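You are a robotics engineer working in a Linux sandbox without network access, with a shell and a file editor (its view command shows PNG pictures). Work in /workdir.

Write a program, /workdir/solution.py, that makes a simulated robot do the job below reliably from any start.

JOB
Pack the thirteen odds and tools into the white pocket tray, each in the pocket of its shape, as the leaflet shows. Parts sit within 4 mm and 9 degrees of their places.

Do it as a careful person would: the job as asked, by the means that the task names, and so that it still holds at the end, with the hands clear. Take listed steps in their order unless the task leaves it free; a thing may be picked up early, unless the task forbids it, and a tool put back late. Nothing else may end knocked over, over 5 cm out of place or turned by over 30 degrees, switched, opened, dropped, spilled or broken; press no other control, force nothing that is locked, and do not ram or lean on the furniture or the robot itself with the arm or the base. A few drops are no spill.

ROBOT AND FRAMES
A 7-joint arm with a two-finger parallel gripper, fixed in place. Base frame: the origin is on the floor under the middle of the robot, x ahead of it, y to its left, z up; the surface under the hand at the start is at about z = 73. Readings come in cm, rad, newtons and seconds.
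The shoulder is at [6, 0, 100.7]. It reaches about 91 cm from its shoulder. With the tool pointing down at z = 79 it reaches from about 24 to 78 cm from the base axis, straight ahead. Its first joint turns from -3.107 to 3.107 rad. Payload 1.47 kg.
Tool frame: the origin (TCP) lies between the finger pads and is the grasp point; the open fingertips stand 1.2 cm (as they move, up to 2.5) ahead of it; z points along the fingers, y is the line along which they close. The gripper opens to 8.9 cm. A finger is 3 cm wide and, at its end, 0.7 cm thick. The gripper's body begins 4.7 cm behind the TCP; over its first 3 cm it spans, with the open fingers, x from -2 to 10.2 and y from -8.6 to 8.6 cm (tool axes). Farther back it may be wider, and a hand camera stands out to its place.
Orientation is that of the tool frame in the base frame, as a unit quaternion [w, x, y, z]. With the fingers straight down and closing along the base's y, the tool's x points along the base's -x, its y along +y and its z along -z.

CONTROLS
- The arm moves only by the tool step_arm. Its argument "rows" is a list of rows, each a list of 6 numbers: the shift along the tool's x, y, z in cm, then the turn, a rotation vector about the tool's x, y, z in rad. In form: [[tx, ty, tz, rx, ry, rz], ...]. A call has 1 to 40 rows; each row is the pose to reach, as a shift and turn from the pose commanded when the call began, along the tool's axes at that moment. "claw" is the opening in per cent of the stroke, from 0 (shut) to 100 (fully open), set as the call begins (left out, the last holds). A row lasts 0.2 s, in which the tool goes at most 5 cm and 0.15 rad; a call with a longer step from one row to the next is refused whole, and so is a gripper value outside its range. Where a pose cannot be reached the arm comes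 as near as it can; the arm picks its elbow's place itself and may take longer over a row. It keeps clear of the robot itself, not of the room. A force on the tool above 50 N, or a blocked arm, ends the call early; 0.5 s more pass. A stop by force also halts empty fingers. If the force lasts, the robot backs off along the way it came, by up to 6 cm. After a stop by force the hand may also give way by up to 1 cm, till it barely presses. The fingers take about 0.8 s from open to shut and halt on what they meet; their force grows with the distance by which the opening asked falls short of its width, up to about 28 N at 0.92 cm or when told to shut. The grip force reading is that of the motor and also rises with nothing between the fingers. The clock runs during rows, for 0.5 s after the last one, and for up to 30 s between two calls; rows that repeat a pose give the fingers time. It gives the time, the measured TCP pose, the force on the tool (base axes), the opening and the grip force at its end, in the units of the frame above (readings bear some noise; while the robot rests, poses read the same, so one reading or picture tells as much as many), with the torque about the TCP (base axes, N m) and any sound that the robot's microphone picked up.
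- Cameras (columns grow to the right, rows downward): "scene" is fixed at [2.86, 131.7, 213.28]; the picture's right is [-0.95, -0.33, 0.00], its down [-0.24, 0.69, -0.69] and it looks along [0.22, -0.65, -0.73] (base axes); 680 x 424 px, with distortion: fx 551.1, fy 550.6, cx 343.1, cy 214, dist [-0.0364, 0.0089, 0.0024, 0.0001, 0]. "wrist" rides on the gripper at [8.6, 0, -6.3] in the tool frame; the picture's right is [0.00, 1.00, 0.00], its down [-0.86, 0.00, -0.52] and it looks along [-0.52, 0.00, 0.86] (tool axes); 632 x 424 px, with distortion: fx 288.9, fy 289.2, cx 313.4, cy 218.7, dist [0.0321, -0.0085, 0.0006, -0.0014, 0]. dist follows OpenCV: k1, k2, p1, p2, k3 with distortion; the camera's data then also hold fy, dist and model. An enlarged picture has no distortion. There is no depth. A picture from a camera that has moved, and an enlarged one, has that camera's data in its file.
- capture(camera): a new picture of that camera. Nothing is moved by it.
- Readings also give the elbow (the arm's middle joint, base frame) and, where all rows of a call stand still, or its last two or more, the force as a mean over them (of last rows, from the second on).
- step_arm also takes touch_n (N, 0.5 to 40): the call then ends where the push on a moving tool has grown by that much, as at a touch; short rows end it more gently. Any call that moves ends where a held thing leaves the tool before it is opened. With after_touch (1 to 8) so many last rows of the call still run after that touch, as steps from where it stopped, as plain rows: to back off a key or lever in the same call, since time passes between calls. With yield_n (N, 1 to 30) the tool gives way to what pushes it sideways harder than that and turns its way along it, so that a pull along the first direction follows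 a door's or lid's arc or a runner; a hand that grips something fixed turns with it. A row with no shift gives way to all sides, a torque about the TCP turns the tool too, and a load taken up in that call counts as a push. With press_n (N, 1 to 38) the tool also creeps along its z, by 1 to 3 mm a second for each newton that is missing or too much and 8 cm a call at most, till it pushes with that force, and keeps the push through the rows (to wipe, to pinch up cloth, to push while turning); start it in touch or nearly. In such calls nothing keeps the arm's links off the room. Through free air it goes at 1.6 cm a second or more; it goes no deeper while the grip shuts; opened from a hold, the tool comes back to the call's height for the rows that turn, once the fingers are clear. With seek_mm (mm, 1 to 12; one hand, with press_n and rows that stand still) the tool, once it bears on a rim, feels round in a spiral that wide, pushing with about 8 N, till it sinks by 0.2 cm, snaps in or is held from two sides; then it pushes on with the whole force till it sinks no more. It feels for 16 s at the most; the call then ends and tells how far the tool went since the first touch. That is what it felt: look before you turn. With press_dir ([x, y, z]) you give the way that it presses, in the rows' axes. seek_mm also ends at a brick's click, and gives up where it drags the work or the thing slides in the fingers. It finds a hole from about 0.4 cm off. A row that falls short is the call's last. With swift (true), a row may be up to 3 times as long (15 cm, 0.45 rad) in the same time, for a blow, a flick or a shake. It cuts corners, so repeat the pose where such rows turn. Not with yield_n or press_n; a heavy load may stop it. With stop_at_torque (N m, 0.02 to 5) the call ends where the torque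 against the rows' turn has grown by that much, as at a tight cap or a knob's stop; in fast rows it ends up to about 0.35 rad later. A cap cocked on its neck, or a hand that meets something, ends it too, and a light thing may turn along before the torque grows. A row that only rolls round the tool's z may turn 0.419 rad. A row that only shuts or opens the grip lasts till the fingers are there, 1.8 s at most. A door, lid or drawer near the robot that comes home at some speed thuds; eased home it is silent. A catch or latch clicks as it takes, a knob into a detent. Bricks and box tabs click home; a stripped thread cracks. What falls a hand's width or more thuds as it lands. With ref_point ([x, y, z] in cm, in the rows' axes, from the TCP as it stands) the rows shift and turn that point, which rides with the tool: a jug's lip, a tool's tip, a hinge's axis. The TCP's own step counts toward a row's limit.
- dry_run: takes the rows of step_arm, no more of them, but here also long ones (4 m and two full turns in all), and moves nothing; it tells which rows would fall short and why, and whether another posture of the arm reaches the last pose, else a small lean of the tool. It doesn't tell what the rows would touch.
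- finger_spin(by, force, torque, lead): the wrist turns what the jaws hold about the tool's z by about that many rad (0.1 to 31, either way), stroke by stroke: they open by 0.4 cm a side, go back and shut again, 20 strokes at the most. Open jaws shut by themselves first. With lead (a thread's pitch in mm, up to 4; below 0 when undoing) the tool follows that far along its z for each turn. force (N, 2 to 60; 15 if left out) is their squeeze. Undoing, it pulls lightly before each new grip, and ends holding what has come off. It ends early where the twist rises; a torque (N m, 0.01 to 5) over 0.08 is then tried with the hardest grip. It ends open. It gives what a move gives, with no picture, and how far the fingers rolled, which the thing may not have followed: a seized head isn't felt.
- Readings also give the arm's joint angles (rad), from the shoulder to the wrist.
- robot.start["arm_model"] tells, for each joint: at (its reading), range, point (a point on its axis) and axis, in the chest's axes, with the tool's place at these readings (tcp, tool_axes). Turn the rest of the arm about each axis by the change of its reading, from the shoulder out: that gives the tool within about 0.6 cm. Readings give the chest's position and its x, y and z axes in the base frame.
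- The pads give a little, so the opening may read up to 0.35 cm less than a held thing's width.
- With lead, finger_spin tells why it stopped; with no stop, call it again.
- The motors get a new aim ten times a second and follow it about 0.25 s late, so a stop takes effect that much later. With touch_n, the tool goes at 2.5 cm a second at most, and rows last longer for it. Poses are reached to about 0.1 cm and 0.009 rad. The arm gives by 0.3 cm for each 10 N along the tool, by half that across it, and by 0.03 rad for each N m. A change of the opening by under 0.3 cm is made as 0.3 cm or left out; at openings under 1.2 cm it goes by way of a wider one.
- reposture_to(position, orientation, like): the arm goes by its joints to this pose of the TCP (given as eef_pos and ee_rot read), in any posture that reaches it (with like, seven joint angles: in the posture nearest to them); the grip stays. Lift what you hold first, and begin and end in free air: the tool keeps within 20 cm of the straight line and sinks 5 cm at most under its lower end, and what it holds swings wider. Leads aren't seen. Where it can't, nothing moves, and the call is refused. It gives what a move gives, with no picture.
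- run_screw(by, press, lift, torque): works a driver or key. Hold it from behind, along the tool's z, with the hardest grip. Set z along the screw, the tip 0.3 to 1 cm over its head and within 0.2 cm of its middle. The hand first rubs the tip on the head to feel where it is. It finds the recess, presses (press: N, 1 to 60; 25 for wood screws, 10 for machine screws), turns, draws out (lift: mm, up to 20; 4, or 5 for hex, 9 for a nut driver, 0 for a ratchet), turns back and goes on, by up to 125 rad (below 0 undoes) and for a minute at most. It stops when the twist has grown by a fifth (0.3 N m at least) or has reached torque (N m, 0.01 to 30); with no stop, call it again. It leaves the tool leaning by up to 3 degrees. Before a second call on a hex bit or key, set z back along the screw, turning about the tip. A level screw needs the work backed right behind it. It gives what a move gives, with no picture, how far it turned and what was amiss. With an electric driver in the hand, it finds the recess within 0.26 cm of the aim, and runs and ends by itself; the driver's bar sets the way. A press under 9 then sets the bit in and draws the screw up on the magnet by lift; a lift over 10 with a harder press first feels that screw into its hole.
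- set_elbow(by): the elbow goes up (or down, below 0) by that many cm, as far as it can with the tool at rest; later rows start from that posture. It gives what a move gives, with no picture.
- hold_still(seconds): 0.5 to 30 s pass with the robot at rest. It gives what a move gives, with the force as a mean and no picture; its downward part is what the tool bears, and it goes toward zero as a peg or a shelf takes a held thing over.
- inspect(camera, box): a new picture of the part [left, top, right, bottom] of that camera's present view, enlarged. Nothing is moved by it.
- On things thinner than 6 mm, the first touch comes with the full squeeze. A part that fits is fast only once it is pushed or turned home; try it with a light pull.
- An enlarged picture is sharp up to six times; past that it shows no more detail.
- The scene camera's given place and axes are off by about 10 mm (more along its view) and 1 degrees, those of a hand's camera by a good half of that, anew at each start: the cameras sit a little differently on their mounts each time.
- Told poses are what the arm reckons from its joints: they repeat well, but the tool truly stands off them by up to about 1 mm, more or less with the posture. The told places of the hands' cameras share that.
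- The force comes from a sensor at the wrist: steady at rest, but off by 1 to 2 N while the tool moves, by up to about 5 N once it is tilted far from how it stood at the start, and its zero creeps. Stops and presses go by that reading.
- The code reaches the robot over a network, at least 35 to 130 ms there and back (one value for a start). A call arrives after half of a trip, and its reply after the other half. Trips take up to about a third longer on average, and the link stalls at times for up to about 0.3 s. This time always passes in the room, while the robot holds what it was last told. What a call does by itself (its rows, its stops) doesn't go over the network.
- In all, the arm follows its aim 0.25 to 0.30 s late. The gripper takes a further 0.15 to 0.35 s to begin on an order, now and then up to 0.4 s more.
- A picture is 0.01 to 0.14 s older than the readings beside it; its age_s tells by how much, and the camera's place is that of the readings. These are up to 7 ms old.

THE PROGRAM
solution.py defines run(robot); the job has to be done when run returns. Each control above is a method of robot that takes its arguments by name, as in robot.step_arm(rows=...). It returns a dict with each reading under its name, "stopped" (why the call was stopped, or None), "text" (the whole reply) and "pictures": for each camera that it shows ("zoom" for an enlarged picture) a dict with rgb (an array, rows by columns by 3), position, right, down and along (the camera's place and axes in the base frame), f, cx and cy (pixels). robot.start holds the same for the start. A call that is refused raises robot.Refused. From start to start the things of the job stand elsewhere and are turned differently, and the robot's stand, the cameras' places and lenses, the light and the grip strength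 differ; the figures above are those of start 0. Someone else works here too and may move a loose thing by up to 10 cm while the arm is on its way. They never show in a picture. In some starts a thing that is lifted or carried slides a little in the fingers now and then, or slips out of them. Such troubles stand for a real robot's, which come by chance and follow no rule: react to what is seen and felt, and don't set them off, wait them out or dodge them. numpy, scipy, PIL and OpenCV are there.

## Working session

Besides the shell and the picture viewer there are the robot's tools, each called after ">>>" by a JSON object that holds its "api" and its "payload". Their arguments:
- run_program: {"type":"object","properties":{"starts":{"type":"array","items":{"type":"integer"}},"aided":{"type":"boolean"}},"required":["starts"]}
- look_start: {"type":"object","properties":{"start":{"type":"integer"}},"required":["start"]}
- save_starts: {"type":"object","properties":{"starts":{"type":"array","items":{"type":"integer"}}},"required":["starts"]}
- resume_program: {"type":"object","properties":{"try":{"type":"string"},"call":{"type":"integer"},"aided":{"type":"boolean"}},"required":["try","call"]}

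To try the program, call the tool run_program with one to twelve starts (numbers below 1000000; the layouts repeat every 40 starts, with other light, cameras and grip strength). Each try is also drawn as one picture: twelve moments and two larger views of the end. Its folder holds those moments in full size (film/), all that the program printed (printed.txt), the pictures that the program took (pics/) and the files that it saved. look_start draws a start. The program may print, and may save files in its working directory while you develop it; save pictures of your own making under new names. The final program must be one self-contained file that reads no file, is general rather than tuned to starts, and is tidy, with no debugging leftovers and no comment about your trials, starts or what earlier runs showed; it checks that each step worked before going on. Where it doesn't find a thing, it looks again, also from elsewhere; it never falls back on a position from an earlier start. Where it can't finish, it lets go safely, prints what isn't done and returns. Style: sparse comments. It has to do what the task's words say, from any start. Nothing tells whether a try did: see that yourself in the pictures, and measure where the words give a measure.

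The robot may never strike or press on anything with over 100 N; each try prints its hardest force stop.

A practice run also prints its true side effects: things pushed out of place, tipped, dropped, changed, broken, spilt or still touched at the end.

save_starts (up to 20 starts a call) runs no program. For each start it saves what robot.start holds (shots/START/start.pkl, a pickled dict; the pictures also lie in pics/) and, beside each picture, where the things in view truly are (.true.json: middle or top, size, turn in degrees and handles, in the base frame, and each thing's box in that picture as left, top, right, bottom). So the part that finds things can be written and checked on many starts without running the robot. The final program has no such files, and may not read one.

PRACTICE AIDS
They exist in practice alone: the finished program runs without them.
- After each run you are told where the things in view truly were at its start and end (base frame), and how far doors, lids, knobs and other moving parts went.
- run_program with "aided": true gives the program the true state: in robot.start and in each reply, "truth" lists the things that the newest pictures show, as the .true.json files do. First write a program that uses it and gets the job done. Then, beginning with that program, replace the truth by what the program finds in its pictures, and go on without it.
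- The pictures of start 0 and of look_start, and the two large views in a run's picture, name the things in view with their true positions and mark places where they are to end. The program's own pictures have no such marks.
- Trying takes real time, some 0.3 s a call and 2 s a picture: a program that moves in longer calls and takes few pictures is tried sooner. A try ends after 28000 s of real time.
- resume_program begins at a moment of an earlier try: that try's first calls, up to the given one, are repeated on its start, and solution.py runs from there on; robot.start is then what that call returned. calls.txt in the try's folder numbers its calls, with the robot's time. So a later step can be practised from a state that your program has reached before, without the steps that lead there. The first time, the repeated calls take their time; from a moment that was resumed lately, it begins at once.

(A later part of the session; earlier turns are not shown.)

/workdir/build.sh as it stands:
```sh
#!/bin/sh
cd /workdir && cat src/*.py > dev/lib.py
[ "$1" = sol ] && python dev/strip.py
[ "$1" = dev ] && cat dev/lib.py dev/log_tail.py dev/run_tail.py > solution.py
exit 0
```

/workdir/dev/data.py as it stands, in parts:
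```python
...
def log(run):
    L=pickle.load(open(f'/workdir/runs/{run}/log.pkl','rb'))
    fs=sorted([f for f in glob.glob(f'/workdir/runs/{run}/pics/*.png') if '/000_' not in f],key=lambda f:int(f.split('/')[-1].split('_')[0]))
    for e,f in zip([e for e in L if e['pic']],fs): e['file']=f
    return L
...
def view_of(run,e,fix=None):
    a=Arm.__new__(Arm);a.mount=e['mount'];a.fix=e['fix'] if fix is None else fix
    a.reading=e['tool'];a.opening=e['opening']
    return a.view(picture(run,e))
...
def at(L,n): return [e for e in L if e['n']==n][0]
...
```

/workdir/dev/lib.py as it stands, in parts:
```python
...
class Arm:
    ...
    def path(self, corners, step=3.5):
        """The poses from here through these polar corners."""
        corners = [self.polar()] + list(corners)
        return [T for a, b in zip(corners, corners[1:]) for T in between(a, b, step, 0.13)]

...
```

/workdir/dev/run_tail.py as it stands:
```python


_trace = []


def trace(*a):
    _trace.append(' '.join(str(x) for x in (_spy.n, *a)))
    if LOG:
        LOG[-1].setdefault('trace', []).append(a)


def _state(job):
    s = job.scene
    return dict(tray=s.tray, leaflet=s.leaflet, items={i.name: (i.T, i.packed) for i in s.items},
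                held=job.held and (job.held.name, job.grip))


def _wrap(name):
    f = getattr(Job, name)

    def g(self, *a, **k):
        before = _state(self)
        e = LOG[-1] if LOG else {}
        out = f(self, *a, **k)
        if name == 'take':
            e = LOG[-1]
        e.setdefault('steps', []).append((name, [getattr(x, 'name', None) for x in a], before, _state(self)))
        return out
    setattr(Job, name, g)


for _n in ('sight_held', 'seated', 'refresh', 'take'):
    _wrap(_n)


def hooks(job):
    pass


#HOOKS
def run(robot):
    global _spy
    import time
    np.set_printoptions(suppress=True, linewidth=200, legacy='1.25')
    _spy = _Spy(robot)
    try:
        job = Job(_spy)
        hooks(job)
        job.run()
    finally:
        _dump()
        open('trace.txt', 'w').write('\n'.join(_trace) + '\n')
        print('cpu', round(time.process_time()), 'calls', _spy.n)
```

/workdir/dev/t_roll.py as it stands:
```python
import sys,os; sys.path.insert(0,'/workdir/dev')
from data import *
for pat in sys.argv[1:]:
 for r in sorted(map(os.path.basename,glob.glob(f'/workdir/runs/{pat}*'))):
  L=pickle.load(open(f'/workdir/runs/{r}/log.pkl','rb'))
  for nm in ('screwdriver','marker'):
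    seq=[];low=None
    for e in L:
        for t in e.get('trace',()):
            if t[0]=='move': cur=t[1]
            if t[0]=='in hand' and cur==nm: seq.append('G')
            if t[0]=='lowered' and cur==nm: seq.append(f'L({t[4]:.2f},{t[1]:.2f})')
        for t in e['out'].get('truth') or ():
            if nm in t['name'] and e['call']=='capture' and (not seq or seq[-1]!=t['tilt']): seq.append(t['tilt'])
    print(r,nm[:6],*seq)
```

>>> {"api": "run_program", "payload": {"starts": [20,29,32,39,30,33,1,19], "aided": true}}

```text
start 20: the program ran to its end; ended at 661 s after 404 calls; force stops 0; side effects: none; picture: runs/024_start20/film.png
truly, at the start (base frame, cm): white pocket tray middle [50.6, 35.0, 74.1], turned -45.0 degrees; green screwdriver middle [25.1, 59.0, 74.2], turned 53.0 degrees; short red brush middle [54.5, 7.9, 73.9], turned 114.0 degrees; blue marker middle [38.1, 70.5, 74.0], turned -143.0 degrees; porcelain fuse holder middle [70.7, 6.7, 74.2], turned 61.0 degrees; orange timer middle [64.9, -1.9, 74.5], turned 121.0 degrees; round black buzzer middle [73.0, 21.9, 74.0], turned 90.0 degrees; white phone charger middle [25.8, 42.0, 74.4], turned 15.0 degrees; yellow transformer middle [62.0, 15.2, 74.8], turned -159.0 degrees; dark red scent bottle middle [52.0, 54.1, 76.4], turned -88.0 degrees; teal block battery middle [31.5, 53.7, 75.4], turned 30.0 degrees; tall blue capacitor middle [28.8, 34.7, 75.1], turned -170.0 degrees; tall blue capacitor middle [36.0, 23.2, 75.1], turned 108.0 degrees; round silver motor middle [17.5, 48.2, 75.6], turned 29.0 degrees
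truly, at the end (base frame, cm): white pocket tray middle [50.6, 35.0, 74.1], turned -45.0 degrees; green screwdriver middle [40.4, 33.5, 75.1], turned -45.0 degrees; short red brush middle [52.6, 27.3, 75.3], turned -46.0 degrees; blue marker middle [42.5, 37.5, 75.3], turned -46.0 degrees; porcelain fuse holder middle [51.6, 22.5, 75.2], turned 135.0 degrees; orange timer middle [43.8, 43.5, 75.6], turned 136.0 degrees; round black buzzer middle [49.0, 38.4, 75.2], turned 90.0 degrees; white phone charger middle [54.3, 33.0, 75.4], turned -45.0 degrees; yellow transformer middle [59.4, 27.9, 75.7], turned 135.0 degrees; dark red scent bottle middle [48.0, 48.0, 77.0], turned -45.0 degrees; teal block battery middle [52.1, 44.0, 76.0], turned 45.0 degrees; tall blue capacitor middle [59.6, 36.6, 75.7], turned 136.0 degrees; tall blue capacitor middle [55.8, 40.4, 75.7], turned 134.0 degrees; round silver motor middle [63.7, 32.4, 76.2], turned 30.0 degrees; leaflet middle [79.9, 53.2, 86.3], turned -37.0 degrees
cpu 97 calls 404

start 29: the program ran to its end; ended at 578 s after 389 calls; force stops 0; side effects: none; picture: runs/024_start29/film.png
truly, at the start (base frame, cm): white pocket tray middle [51.0, 27.4, 74.1], turned -42.0 degrees; green screwdriver middle [17.0, 44.9, 74.2], turned -36.0 degrees; short red brush middle [66.3, 4.8, 73.9], turned -148.0 degrees; blue marker middle [30.8, 57.7, 74.0], turned -117.0 degrees; porcelain fuse holder middle [69.0, -4.7, 74.2], turned 49.0 degrees; orange timer middle [72.4, 17.8, 74.5], turned -67.0 degrees; round black buzzer middle [68.3, 32.7, 74.0], turned 54.0 degrees; white phone charger middle [40.5, 13.6, 74.4], turned 25.0 degrees; yellow transformer middle [83.9, 26.4, 74.8],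 turned -23.0 degrees; dark red scent bottle middle [44.8, 52.0, 76.4], turned -58.0 degrees; teal block battery middle [38.1, 48.4, 75.4], turned 73.0 degrees; tall blue capacitor middle [62.5, 39.8, 75.1], turned -131.0 degrees; tall blue capacitor middle [52.2, 0.9, 75.1], turned -23.0 degrees; round silver motor middle [57.8, 44.7, 75.6], turned 30.0 degrees
truly, at the end (base frame, cm): white pocket tray middle [51.0, 27.4, 74.1], turned -42.0 degrees; green screwdriver middle [41.1, 25.2, 75.1], turned -41.0 degrees; short red brush middle [53.6, 19.9, 75.3], turned -42.0 degrees; blue marker middle [42.7, 29.4, 75.3], turned -42.0 degrees; porcelain fuse holder middle [52.6, 15.1, 75.2], turned -41.0 degrees; orange timer middle [43.7, 35.5, 75.6], turned -71.0 degrees; round black buzzer middle [49.2, 30.7, 75.2], turned 57.0 degrees; white phone charger middle [54.7, 25.7, 75.4], turned -42.0 degrees; yellow transformer middle [60.2, 20.8, 75.7], turned -41.0 degrees; dark red scent bottle middle [47.8, 40.2, 77.0], turned -42.0 degrees; teal block battery middle [52.1, 36.4, 76.0], turned 48.0 degrees; tall blue capacitor middle [55.9, 33.1, 75.7], turned -41.0 degrees; tall blue capacitor middle [59.8, 29.6, 75.7], turned -41.0 degrees; round silver motor middle [64.3, 25.6, 76.2], turned 33.0 degrees; leaflet middle [67.9, 56.2, 86.3], turned -42.0 degrees
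cpu 98 calls 389

start 32: the simulator could not run this start; take another

start 39: the program ran to its end; ended at 600 s after 379 calls; force stops 0; side effects: none; picture: runs/024_start39/film.png
truly, at the start (base frame, cm): white pocket tray middle [54.1, 38.5, 74.1], turned -45.0 degrees; green screwdriver middle [32.2, 64.5, 74.2], turned 44.0 degrees; short red brush middle [53.7, 13.9, 73.9], turned 126.0 degrees; blue marker middle [20.7, 49.9, 74.0], turned -63.0 degrees; porcelain fuse holder middle [69.6, 12.2, 74.2], turned 156.0 degrees; orange timer middle [64.8, 2.5, 74.5], turned -151.0 degrees; round black buzzer middle [66.3, 20.9, 74.0], turned 166.0 degrees; white phone charger middle [39.8, 57.6, 74.4], turned 61.0 degrees; yellow transformer middle [81.4, 28.4, 74.8], turned -85.0 degrees; dark red scent bottle middle [65.6, 52.5, 76.4], turned 174.0 degrees; teal block battery middle [61.7, 57.4, 75.4], turned 11.0 degrees; tall blue capacitor middle [35.9, 30.5, 75.1], turned -101.0 degrees; tall blue capacitor middle [45.6, 25.6, 75.1], turned -18.0 degrees; round silver motor middle [35.0, 48.9, 75.6], turned -25.0 degrees; stub aerial middle [13.8, 66.1, 76.5], turned -45.0 degrees; brass thumb nut middle [3.2, 68.2, 73.7], turned -45.0 degrees
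truly, at the end (base frame, cm): white pocket tray middle [54.1, 38.5, 74.1], turned -45.0 degrees; green screwdriver middle [44.0, 37.0, 75.1], turned -46.0 degrees; short red brush middle [56.1, 30.9, 75.3], turned -45.0 degrees; blue marker middle [46.0, 41.0, 75.3], turned -45.0 degrees; porcelain fuse holder middle [55.1, 26.0, 75.2], turned 135.0 degrees; orange timer middle [47.3, 47.0, 75.6], turned -165.0 degrees; round black buzzer middle [52.6, 41.9, 75.2], turned 166.0 degrees; white phone charger middle [57.8, 36.7, 75.4], turned -45.0 degrees; yellow transformer middle [62.9, 31.5, 75.7], turned -45.0 degrees; dark red scent bottle middle [51.5, 51.5, 77.0], turned 135.0 degrees; teal block battery middle [55.7, 47.5, 76.0], turned 45.0 degrees; tall blue capacitor middle [63.0, 40.2, 75.7], turned -42.0 degrees; tall blue capacitor middle [59.4, 43.8, 75.7], turned -46.0 degrees; round silver motor middle [67.3, 35.9, 76.2], turned -40.0 degrees; leaflet middle [72.1, 69.3, 86.3], turned -50.0 degrees
cpu 101 calls 379

start 30: the program ran to its end; ended at 592 s after 386 calls; force stops 0; side effects: none; picture: runs/024_start30/film.png
truly, at the start (base frame, cm): white pocket tray middle [48.1, 25.1, 74.1], turned -43.0 degrees; green screwdriver middle [34.5, 53.3, 74.2], turned 52.0 degrees; short red brush middle [77.2, 20.8, 73.9], turned 179.0 degrees; blue marker middle [30.6, 16.2, 74.0], turned -29.0 degrees; porcelain fuse holder middle [71.3, -3.2, 74.2], turned 130.0 degrees; orange timer middle [66.4, 14.4, 74.5], turned 28.0 degrees; round black buzzer middle [40.2, 9.4, 74.0], turned -76.0 degrees; white phone charger middle [14.3, 47.8, 74.4], turned -13.0 degrees; yellow transformer middle [66.9, 28.2, 74.8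], turned 50.0 degrees; dark red scent bottle middle [40.7, 46.3, 76.4], turned -167.0 degrees; teal block battery middle [27.6, 39.2, 75.4], turned -148.0 degrees; tall blue capacitor middle [63.5, 33.1, 75.1], turned -178.0 degrees; tall blue capacitor middle [72.0, 11.3, 75.1], turned -135.0 degrees; round silver motor middle [17.3, 38.0, 75.6], turned -59.0 degrees; stub aerial middle [6.7, 52.0, 76.5], turned -45.0 degrees; radio front shell middle [14.5, 66.8, 75.2], turned -45.0 degrees
truly, at the end (base frame, cm): white pocket tray middle [48.1, 25.1, 74.1], turned -43.0 degrees; green screwdriver middle [38.1, 23.3, 75.1], turned -42.0 degrees; short red brush middle [50.5, 17.4, 75.3], turned -43.0 degrees; blue marker middle [40.0, 27.3, 75.3], turned -44.0 degrees; porcelain fuse holder middle [49.4, 12.6, 75.2], turned 136.0 degrees; orange timer middle [41.1, 33.4, 75.6], turned -14.0 degrees; round black buzzer middle [46.4, 28.4, 75.2], turned -74.0 degrees; white phone charger middle [51.9, 23.3, 75.4], turned -44.0 degrees; yellow transformer middle [57.1, 18.2, 75.7], turned 136.0 degrees; dark red scent bottle middle [45.4, 38.0, 77.0], turned 137.0 degrees; teal block battery middle [49.5, 33.9, 76.0], turned 46.0 degrees; tall blue capacitor middle [57.0, 26.8, 75.7], turned 134.0 degrees; tall blue capacitor middle [53.3, 30.5, 75.7], turned -44.0 degrees; round silver motor middle [61.4, 22.7, 76.2], turned -57.0 degrees; leaflet middle [65.4, 51.4, 86.3], turned -45.0 degrees
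cpu 96 calls 386

start 33: the program ran to its end; ended at 610 s after 390 calls; force stops 0; side effects: none; picture: runs/024_start33/film.png
truly, at the start (base frame, cm): white pocket tray middle [46.6, -4.4, 74.1], turned 7.0 degrees; green screwdriver middle [53.3, 27.7, 74.2], turned 4.0 degrees; short red brush middle [58.7, -33.2, 73.9], turned -129.0 degrees; blue marker middle [56.1, 17.6, 74.0], turned 15.0 degrees; porcelain fuse holder middle [32.5, -25.1, 74.2], turned 26.0 degrees; orange timer middle [29.9, -39.2, 74.5], turned -44.0 degrees; round black buzzer middle [42.5, -40.9, 74.0], turned -10.0 degrees; white phone charger middle [39.4, 16.5, 74.4], turned 9.0 degrees; yellow transformer middle [41.9, -27.5, 74.8], turned -39.0 degrees; dark red scent bottle middle [34.8, 34.3, 76.4], turned 157.0 degrees; teal block battery middle [33.4, 21.4, 75.4], turned -5.0 degrees; tall blue capacitor middle [26.0, -2.1, 75.1], turned 89.0 degrees; tall blue capacitor middle [48.3, -41.5, 75.1], turned 139.0 degrees; round silver motor middle [32.6, 13.4, 75.6], turned -24.0 degrees; stub aerial middle [36.5, 42.0, 76.5], turned -90.0 degrees; radio front shell middle [52.5, 47.0, 75.2], turned -90.0 degrees
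truly, at the end (base frame, cm): white pocket tray middle [46.6, -4.4, 74.1], turned 7.0 degrees; green screwdriver middle [41.7, -13.3, 75.1], turned 6.0 degrees; short red brush middle [54.1, -7.5, 75.3], turned 7.0 degrees; blue marker middle [39.6, -9.2, 75.3], turned 7.0 degrees; porcelain fuse holder middle [57.0, -11.4, 75.2], turned 7.0 degrees; orange timer middle [35.7, -4.5, 75.6], turned -24.0 degrees; round black buzzer middle [43.0, -3.6, 75.2], turned -2.0 degrees; white phone charger middle [50.4, -2.8, 75.4], turned 7.0 degrees; yellow transformer middle [57.5, -2.0, 75.7], turned 7.0 degrees; dark red scent bottle middle [34.7, 1.7, 77.0], turned -173.0 degrees; teal block battery middle [40.5, 2.3, 76.0], turned 97.0 degrees; tall blue capacitor middle [50.9, 3.5, 75.7], turned 5.0 degrees; tall blue capacitor middle [45.7, 3.1, 75.7], turned -171.0 degrees; round silver motor middle [56.8, 4.3, 76.2], turned -17.0 degrees; leaflet middle [79.7, -0.7, 86.3], turned -86.0 degrees; stub aerial middle [36.5, 42.0, 76.5], turned -90.0 degrees
cpu 94 calls 390

start 1: the simulator could not run this start; take another

start 19: the program ran to its end; ended at 729 s after 434 calls; force stops 0; side effects: none; picture: runs/024_start19/film.png
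truly, at the start (base frame, cm): white pocket tray middle [44.6, -3.6, 74.1], turned -88.0 degrees; green screwdriver middle [32.9, 31.9, 74.2], turned 49.0 degrees; short red brush middle [34.8, -40.0, 73.9], turned 164.0 degrees; blue marker middle [56.3, 20.9, 74.0], turned 1.0 degrees; porcelain fuse holder middle [35.6, -27.3, 74.2], turned 74.0 degrees; orange timer middle [48.2, -35.1, 74.5], turned 50.0 degrees; round black buzzer middle [64.3, -17.0, 74.0], turned 114.0 degrees; white phone charger middle [35.8, 20.4, 74.4], turned -134.0 degrees; yellow transformer middle [29.2, -13.3, 74.8], turned -179.0 degrees; dark red scent bottle middle [63.2, 5.1, 76.4], turned -47.0 degrees; teal block battery middle [54.2, 27.8, 75.4], turned -37.0 degrees; tall blue capacitor middle [65.0, 29.7, 75.1], turned 94.0 degrees; tall blue capacitor middle [45.1, -45.6, 75.1], turned -2.0 degrees; round silver motor middle [26.4, -2.1, 75.6], turned -75.0 degrees; leaflet middle [79.8, -6.6, 86.3], turned -87.0 degrees
truly, at the end (base frame, cm): white pocket tray middle [44.6, -3.6, 74.1], turned -88.0 degrees; green screwdriver middle [36.3, 2.3, 75.1], turned -88.0 degrees; short red brush middle [40.9, -10.7, 75.3], turned -88.0 degrees; blue marker middle [40.4, 3.8, 75.3], turned -88.0 degrees; porcelain fuse holder middle [36.7, -13.3, 75.2], turned 92.0 degrees; orange timer middle [45.6, 7.2, 75.6], turned 62.0 degrees; round black buzzer middle [45.8, -0.1, 75.2], turned 131.0 degrees; white phone charger middle [46.0, -7.6, 75.4], turned -89.0 degrees; yellow transformer middle [46.2, -14.8, 75.7], turned 92.0 degrees; dark red scent bottle middle [51.8, 7.6, 77.0], turned 91.0 degrees; teal block battery middle [51.9, 1.8, 76.0], turned 1.0 degrees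; tall blue capacitor middle [52.2, -8.5, 75.7], turned 93.0 degrees; tall blue capacitor middle [52.1, -3.4, 75.7], turned 93.0 degrees; round silver motor middle [52.3, -14.6, 76.2], turned -76.0 degrees; leaflet middle [79.8, -6.6, 86.3], turned -87.0 degrees; stub aerial middle [36.5, 42.0, 76.5], turned -90.0 degrees
cpu 107 calls 434
```

```bash
cd /workdir; ls runs | grep 024; ls -la runs/024_start32 runs/024_start1 2>&1 | head; free -m; for s in 20 29 39 30 33 19; do python dev/judge.py 024_start$s; grep -h "aerial\|BROKE\|REFUSED\|short\|slipped\|no move\|no room\|False [0-9]" runs/024_start$s/trace.txt | grep -v lowered | cut -c1-150; done
```

```text
024_start1
024_start19
024_start20
024_start29
024_start30
024_start32
024_start33
024_start39
runs/024_start1:
total 120
drwxr-xr-x  4 agent agent   4096 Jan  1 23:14 .
drwxr-xr-x 74 agent agent   4096 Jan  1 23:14 ..
drwxr-xr-x  2 agent agent   4096 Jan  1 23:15 .link
drwxr-xr-x  2 agent agent   4096 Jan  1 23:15 pics
-rw-r--r--  1 agent agent      0 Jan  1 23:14 printed.txt
-rw-r--r--  1 agent agent 104817 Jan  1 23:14 solution.py

runs/024_start32:
               total        used        free      shared  buff/cache   available
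Mem:            3984         338        3436          13         433        3646
Swap:              0           0           0
024_start20 ALL IN (0.17) order ok {'slid': 1, 'lowered': 15} cpu 97 calls 404
26 aerial 0.39 [ 9.9 62.8 72.9]
76 move marker False 6.3 (0, 0) [ 1.15 77.18 76.2  -0.24 -0.44 -0.5 ] [ 1.22 53.98 76.21  0.28 -0.4   0.61]
024_start29 ALL IN (0.21) order ok {'slipped': 1, 'slid': 1, 'lowered': 13, 'short': 1} cpu 98 calls 389
26 aerial 0.44 [ 9.9 55.7 73. ]
140 short stopped in row 6: the held thing left the tool; the commande [ 6.26 26.    0.01] [ 0.    0.   -0.07]
140 slipped timer
024_start39 ALL IN (0.25) order ok {'slid': 2, 'lowered': 15, 'reposture': 2} cpu 101 calls 379
26 aerial 0.49 [13.5 66.5 72.9]
024_start30 ALL IN (0.30) order ok {'slid': 1, 'lowered': 18} cpu 96 calls 386
26 aerial 0.53 [ 6.4 52.  73. ]
024_start33 ALL IN (0.17) order ok {'lowered': 19} cpu 94 calls 390
26 aerial 0.53 [36.4 42.1 73. ]
024_start19 ALL IN (0.22) order ok {'slipped': 1, 'slid': 1, 'lowered': 18, 'short': 1} cpu 107 calls 434
26 aerial 0.14 [17.1 24.4 72.9]
290 short stopped in row 6: the held thing left the tool; the commande [24.58  3.21 -6.68] [-0.   -0.01  0.65]
290 slipped battery
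297 move battery False 6.8 (0, 0) [ 0.44 58.73 76.14  0.47  0.26 -1.06] [ 0.49 49.83 76.03  1.03  0.07  1.64]
```

>>> {"api": "run_program", "payload": {"starts": [44,48,50,51,52,53,58,62,64,65,67,72], "aided": true}}

```text
start 44: the simulator could not run this start; take another

start 48: the simulator could not run this start; take another

start 50: the simulator could not run this start; take another

start 51: the simulator could not run this start; take another

start 52: the simulator could not run this start; take another

start 53: the simulator could not run this start; take another

start 58: the simulator could not run this start; take another

start 62: the simulator could not run this start; take another

start 64: the simulator could not run this start; take another

start 65: the simulator could not run this start; take another

start 67: the simulator could not run this start; take another

start 72: the simulator could not run this start; take another
```

```bash
cd /workdir; ls -d runs/025* 2>&1 | tr '\n' ' '; echo; ls -la runs/025_start44 runs/025_start72 2>&1 | head -20; df -h /workdir /tmp | cat; du -sh runs shots; free -m; python -c "import ast;ast.parse(open('solution.py').read());print('parses')"
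```

```text
runs/025_start44 runs/025_start48 runs/025_start50 runs/025_start51 runs/025_start52 runs/025_start53 runs/025_start58 runs/025_start62 runs/025_start64 runs/025_start65 runs/025_start67 runs/025_start72 
runs/025_start44:
total 120
drwxr-xr-x  4 agent agent   4096 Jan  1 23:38 .
drwxr-xr-x 86 agent agent   4096 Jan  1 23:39 ..
drwxr-xr-x  2 agent agent   4096 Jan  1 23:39 .link
drwxr-xr-x  2 agent agent   4096 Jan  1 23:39 pics
-rw-r--r--  1 agent agent      0 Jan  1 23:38 printed.txt
-rw-r--r--  1 agent agent 104817 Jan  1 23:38 solution.py

runs/025_start72:
total 120
drwxr-xr-x  4 agent agent   4096 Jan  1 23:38 .
drwxr-xr-x 86 agent agent   4096 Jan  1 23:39 ..
drwxr-xr-x  2 agent agent   4096 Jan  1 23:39 .link
drwxr-xr-x  2 agent agent   4096 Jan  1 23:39 pics
-rw-r--r--  1 agent agent      0 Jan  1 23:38 printed.txt
-rw-r--r--  1 agent agent 104817 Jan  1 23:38 solution.py
Filesystem      Size  Used Avail Use% Mounted on
/dev/vda        252G  4.8G   77G   6% /
/dev/vda        252G  4.8G   77G   6% /
3.2G	runs
98M	shots
               total        used        free      shared  buff/cache   available
Mem:            3984         285        3789          13          68        3699
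Swap:              0           0           0
parses
```

>>> {"api": "run_program", "payload": {"starts": [44], "aided": true}}

```text
start 44: the program ran to its end; ended at 624 s after 457 calls; force stops 0; side effects: none; picture: runs/026_start44/film.png
truly, at the start (base frame, cm): white pocket tray middle [52.6, 34.4, 74.1], turned -44.0 degrees; green screwdriver middle [31.9, 63.1, 74.2], turned -136.0 degrees; short red brush middle [67.5, 17.2, 73.9], turned -130.0 degrees; blue marker middle [34.0, 51.0, 74.0], turned 140.0 degrees; porcelain fuse holder middle [41.0, 20.4, 74.2], turned -5.0 degrees; orange timer middle [78.2, 17.7, 74.5], turned -17.0 degrees; round black buzzer middle [58.0, 11.2, 74.0], turned -52.0 degrees; white phone charger middle [18.1, 41.2, 74.4], turned 49.0 degrees; yellow transformer middle [67.0, 2.1, 74.8], turned -120.0 degrees; dark red scent bottle middle [60.4, 51.6, 76.4], turned -4.0 degrees; teal block battery middle [51.1, 59.1, 75.4], turned -74.0 degrees; tall blue capacitor middle [22.0, 36.1, 75.1], turned 155.0 degrees; tall blue capacitor middle [52.9, 8.2, 75.1], turned -29.0 degrees; round silver motor middle [26.5, 43.2, 75.6], turned 117.0 degrees
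truly, at the end (base frame, cm): white pocket tray middle [52.6, 34.4, 74.1], turned -44.0 degrees; green screwdriver middle [42.6, 32.4, 75.1], turned -44.0 degrees; short red brush middle [55.0, 26.7, 75.3], turned -44.0 degrees; blue marker middle [44.4, 36.7, 75.3], turned -44.0 degrees; porcelain fuse holder middle [53.9, 22.0, 75.2], turned 136.0 degrees; orange timer middle [45.7, 42.7, 75.6], turned -14.0 degrees; round black buzzer middle [51.1, 37.7, 75.2], turned -50.0 degrees; white phone charger middle [56.4, 32.6, 75.4], turned -44.0 degrees; yellow transformer middle [61.6, 27.5, 75.7], turned -44.0 degrees; dark red scent bottle middle [49.8, 47.3, 77.0], turned -43.0 degrees; teal block battery middle [54.0, 43.3, 76.0], turned 46.0 degrees; tall blue capacitor middle [61.5, 36.2, 75.7], turned 138.0 degrees; tall blue capacitor middle [57.8, 39.7, 75.7], turned -38.0 degrees; round silver motor middle [65.9, 32.1, 76.2], turned 118.0 degrees; leaflet middle [79.6, 54.0, 86.3], turned -48.0 degrees
cpu 49 calls 457
```

```bash
cd /workdir; python dev/judge.py 026; ls runs/026_start44 runs/026_start44/film | tr '\n' ' '; ./build.sh sol; wc -l solution.py; grep -n "trace\|truth\|open(\|pickle" solution.py; sed -n 1,20p solution.py; tail -48 solution.py; awk 'length>130' solution.py | wc -l; cat dev/strip.py
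```

```text
026_start44 ['marker 0.1cm 0deg tilt 90'] order ok {'slipped': 2, 'slid': 3, 'lowered': 20, 'short': 2} cpu 49 calls 457
runs/026_start44: calls.txt film film.png log.pkl pics printed.txt solution.py trace.txt  runs/026_start44/film: 00_0s.png 01_25s.png 02_81s.png 03_106s.png 04_134s.png 05_180s.png 06_216s.png 07_268s.png 08_335s.png 09_412s.png 10_508s.png 11_624s.png 1995 lines; longest 132
1994 solution.py
"""Packs thirteen odds and tools into the pocket tray, in the leaflet's order. Lengths are in cm."""
import copy
import functools
import itertools

import cv2
import numpy as np
from scipy.ndimage import gaussian_filter, maximum_filter
from scipy.optimize import least_squares
from scipy.spatial import ConvexHull
from scipy.spatial.transform import Rotation

PI = np.pi
UP = np.array([0.0, 0.0, 1.0])
SHOULDER = np.array([6.0, 0.0, 100.7])


# ---------------------------------------------------------------- geometry

def pose(shift=(0, 0, 0), turn=(0, 0, 0)):
        """Looks over the packed tray once more."""
        self.straighten()
        for _ in range(2):
            views = []
            for aside in (-6, 6):
                self.travel(self.station_over(self.scene.tray, 18, aside), STROKE)
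                views.append(self.look())
            if self.sight_tray(views) or not self.regain_tray():
                break
        for item in self.scene.items:
            if item.packed:
                self.seated(views, item)

    def let_go(self):
        """Sets down whatever the fingers hold, straight below them, and lifts the hand clear."""
        arm, item = self.arm, self.held
        if item:
            goal = self.above(shifted(arm.aim, -99 * UP), arm.opening, self.scene.table)
            arm.line(goal, step=0.3, touch_n=3)
            arm.grip(min(arm.opening + 1.2, STROKE))
            item.T, item.last, self.held = None, arm.tool @ self.grip, None
        arm.line(self.above(arm.aim, arm.opening, self.scene.table + 12), step=1.2)

    def attempt(self, step, *items):
        """Runs a step; if it breaks off, says why and leaves the hand empty and clear."""
        try:
            return step(*items)
        except (self.robot.Refused, ArithmeticError, LookupError, TypeError, ValueError) as error:
            print(f"Broke off: {step.__name__}", *(item.name for item in items), f"({error})")
            if self.scene.tray is not None:
                self.let_go()

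    def run(self):
        items = self.scene.items
        if not (self.attempt(self.survey) or self.attempt(self.survey)):
            print("Not done: the tray isn't to be found.")
            return
        for _ in range(3):
            for item in items:
                self.attempt(self.pack, item)
            self.attempt(self.inspect)
            if all(item.packed for item in items):
                return
        print("Not done:", ", ".join(item.name for item in items if not item.packed))


def run(robot):
    Job(robot).run()
3
"""src -> solution.py without the trace lines"""
import re,glob,ast
text=''.join(open(f).read() for f in sorted(glob.glob('/workdir/src/*.py')))
text=text.replace('def trace(*a):\n    pass\n\n\n','')
lines=[l for l in text.split('\n') if not re.match(r'\s*trace\(',l) and not re.match(r'\s*move\.cost = ',l)]
text='\n'.join(lines)
assert 'trace' not in text
ast.parse(text)
open('/workdir/solution.py','w').write(text)
print(len(lines),'lines; longest',max(map(len,lines)))
```

```bash
cd /workdir; python dev/t_roll.py 026 024; grep -n "marker" -A12 runs/026_start44/trace.txt | grep -v "^--" | cut -d: -f2- | cut -c1-130 | sed -n 1,60p | grep -v "found [^m]"
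```

```text
026_start44 screwd 0 G 0 1 L(0.59,0.01) 0
026_start44 marker 0 G 0 94 G 92 91 L(-0.10,0.11) 90 G 90 L(0.25,0.02) 90
26 found marker 0.82 [34.1 51.  73.9] [-0.  0.  1.]
15-26 found motor 0.68 [26.6 43.3 75.6] [-0.  0.  1.]
16-26 aerial 0.52 [10.4 62.6 73. ]
17-28 move screwdriver True 7.4 (0, 0) [ 1.16 71.24 76.31  0.    0.   -0.39] [ 0.79 48.95 77.19 -0.   -0.    1.59]
18-31 sight screwdriver (0.75, 0.83, 1.0, array([ 0.1 , -0.15,  0.03]))
19-31 roll [0.4 0.5 0.5 0.5 0.4 0.4 0.4 0.4 0.4 0.5 0.6 0.6 0.6]
20-33 sight screwdriver (0.66, 0.74, 1.0, array([0.01, 0.06, 0.09]))
21-35 down True [-0.02 -0.02  0.01]
22-36 gripped 2.41 2.4
23-37 in hand 0.6 156 [0.05 0.03 0.02] [ 0.001 -0.001 -0.002]
76 move marker True 4.6 (0, 0) [ 1.07 58.24 76.33  0.   -0.    1.38] [ 0.76 53.2  77.59 -0.   -0.   -1.52]
79 sight marker (0.88, 0.91, 1.0, array([ 0.03, -0.06, -0.06]))
81 sight marker (0.9, 0.92, 1.0, array([ 0.01,  0.  , -0.02]))
46-83 down True [0.01 0.04 0.04]
47-84 gripped 1.84 1.9
48-85 in hand 0.91 184 [0.03 0.01 0.03] [ 0.002  0.002 -0.002]
 the held thing left the tool; the command [-0.04  0.08  0.02] [0.   0.   0.01]
87 slipped marker
93 seated marker 0.09 [ 0.1  -0.17 -0.03]
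97 found marker 0.82 [42.9 35.1 76. ] [ 0. -0.  1.]
98 move marker False 8.3 (0, 0) [ 0.76 51.44 78.34 -0.01  0.22 -1.52] [ 1.07 59.56 76.29  0.06  0.21 -1.84]
104 sight marker (0.91, 0.93, 1.0, array([-0.02,  0.05,  0.14]))
107 sight marker (0.91, 0.94, 1.0, array([-0.01, -0.02, -0.  ]))
56-109 down True [-0.02 -0.06 -0.02]
57-110 gripped 1.87 1.9
58-111 in hand 0.9 183 [-0.02 -0.01  0.  ] [-0.002 -0.002 -0.001]
59-114 held 0.88
60-114 line up 0.08 None
61-116 held 0.9
62-116 line up 0.09 None
63-118 lowered 0.11 False to seat -0.1 [-0.02  0.02]
122 move marker True 4.4 (0, 0) [ 1.08 59.07 76.35  0.   -0.   -1.84] [ 0.76 53.15 77.59  0.   -0.   -1.52]
125 sight marker (0.91, 0.92, 1.0, array([ 0.03, -0.01, -0.08]))
127 sight marker (0.88, 0.93, 1.0, array([-0.04,  0.  ,  0.02]))
67-129 down True [ 0.02  0.03 -0.03]
68-130 gripped 1.84 1.9
69-131 in hand 0.92 181 [-0.01 -0.02 -0.  ] [-0. -0.  0.]
70-134 held 0.83
71-134 line up 0.03 0.92
72-136 held 0.92
73-136 line up 0.01 0.9
74-138 lowered 0.02 False to seat 0.25 [ 0.   -0.01]
144 seated marker 0.89 [0.   0.01 0.06]
76-146 move fuse holder True 4.6 (0, 0) [ 0.52 40.54 76.5   0.    0.   -2.19] [ 0.43 52.67 77.52  0.   -0.    0.38]
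77-149 sight fuse holder (0.88, 0.98, 1.0, array([0.04, 0.11, 0.02]))
78-151 sight fuse holder (0.8, 0.98, 1.0, array([0.  , 0.01, 0.04]))
79-153 down True [-0.08  0.07 -0.02]
80-154 gripped 5.61 5.6
81-155 in hand 0.98 255 [-0.02 -0.01 -0.01] [0. 0. 0.]
82-158 held 0.14
83-158   slid 0.89 [-0.02  0.01 -0.23] [ 0.    -0.011  0.   ]
84-158 line up 0.19 0.84
85-160 held 0.9
86-160 line up 0.07 0.84
87-162 lowered 0.16 False to seat -0.1 [0.05 0.04]
457 seated marker 0.84 [-0.01  0.03 -0.02]
241-457 seated fuse holder 0.89 [ 0.08  0.05 -0.01]Traceback (most recent call last):
  File "/workdir/dev/t_roll.py", line 5, in <module>
    L=pickle.load(open(f'/workdir/runs/{r}/log.pkl','rb'))
                  ~~~~^^^^^^^^^^^^^^^^^^^^^^^^^^^^^^^^^^^
FileNotFoundError: [Errno 2] No such file or directory: '/workdir/runs/024_start1/log.pkl'
```

```bash
cd /workdir; cat > /tmp/t.py <<'E'
import sys; sys.path.insert(0,'/workdir/dev')
from data import *
run='026_start44'
L=log(run); ims=[]
for n in (81,85,127,131):
    e=at(L,n); t=[t for t in e['out']['truth'] if 'marker' in t['name']][0]; print(t)
    w=view_of(run,e); ims.append(cv2.resize(w.rgb[:,200:430],None,fx=1.7,fy=1.7,interpolation=cv2.INTER_CUBIC))
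cv2.imwrite('/tmp/a.png',np.hstack(ims)[:,:,::-1])
E
python /tmp/t.py | cut -c1-330
```

```text
{'name': 'blue marker', 'centre': [34.0, 51.0, 74.0], 'size': [12.0, 1.9, 1.9], 'yaw': 140.0, 'tilt': 0, 'foot_top_z': [73.0, 75.0]}
{'name': 'blue marker', 'centre': [34.0, 51.0, 74.0], 'size': [12.0, 1.9, 1.9], 'yaw': 140.0, 'tilt': 0, 'foot_top_z': [73.0, 75.0]}
{'name': 'blue marker', 'centre': [33.9, 52.0, 74.0], 'size': [12.0, 1.9, 1.9], 'yaw': -44.0, 'tilt': 90, 'foot_top_z': [73.0, 75.0]}
{'name': 'blue marker', 'centre': [33.9, 52.1, 74.0], 'size': [12.0, 1.9, 1.9], 'yaw': -44.0, 'tilt': 90, 'foot_top_z': [73.0, 75.0]}
```

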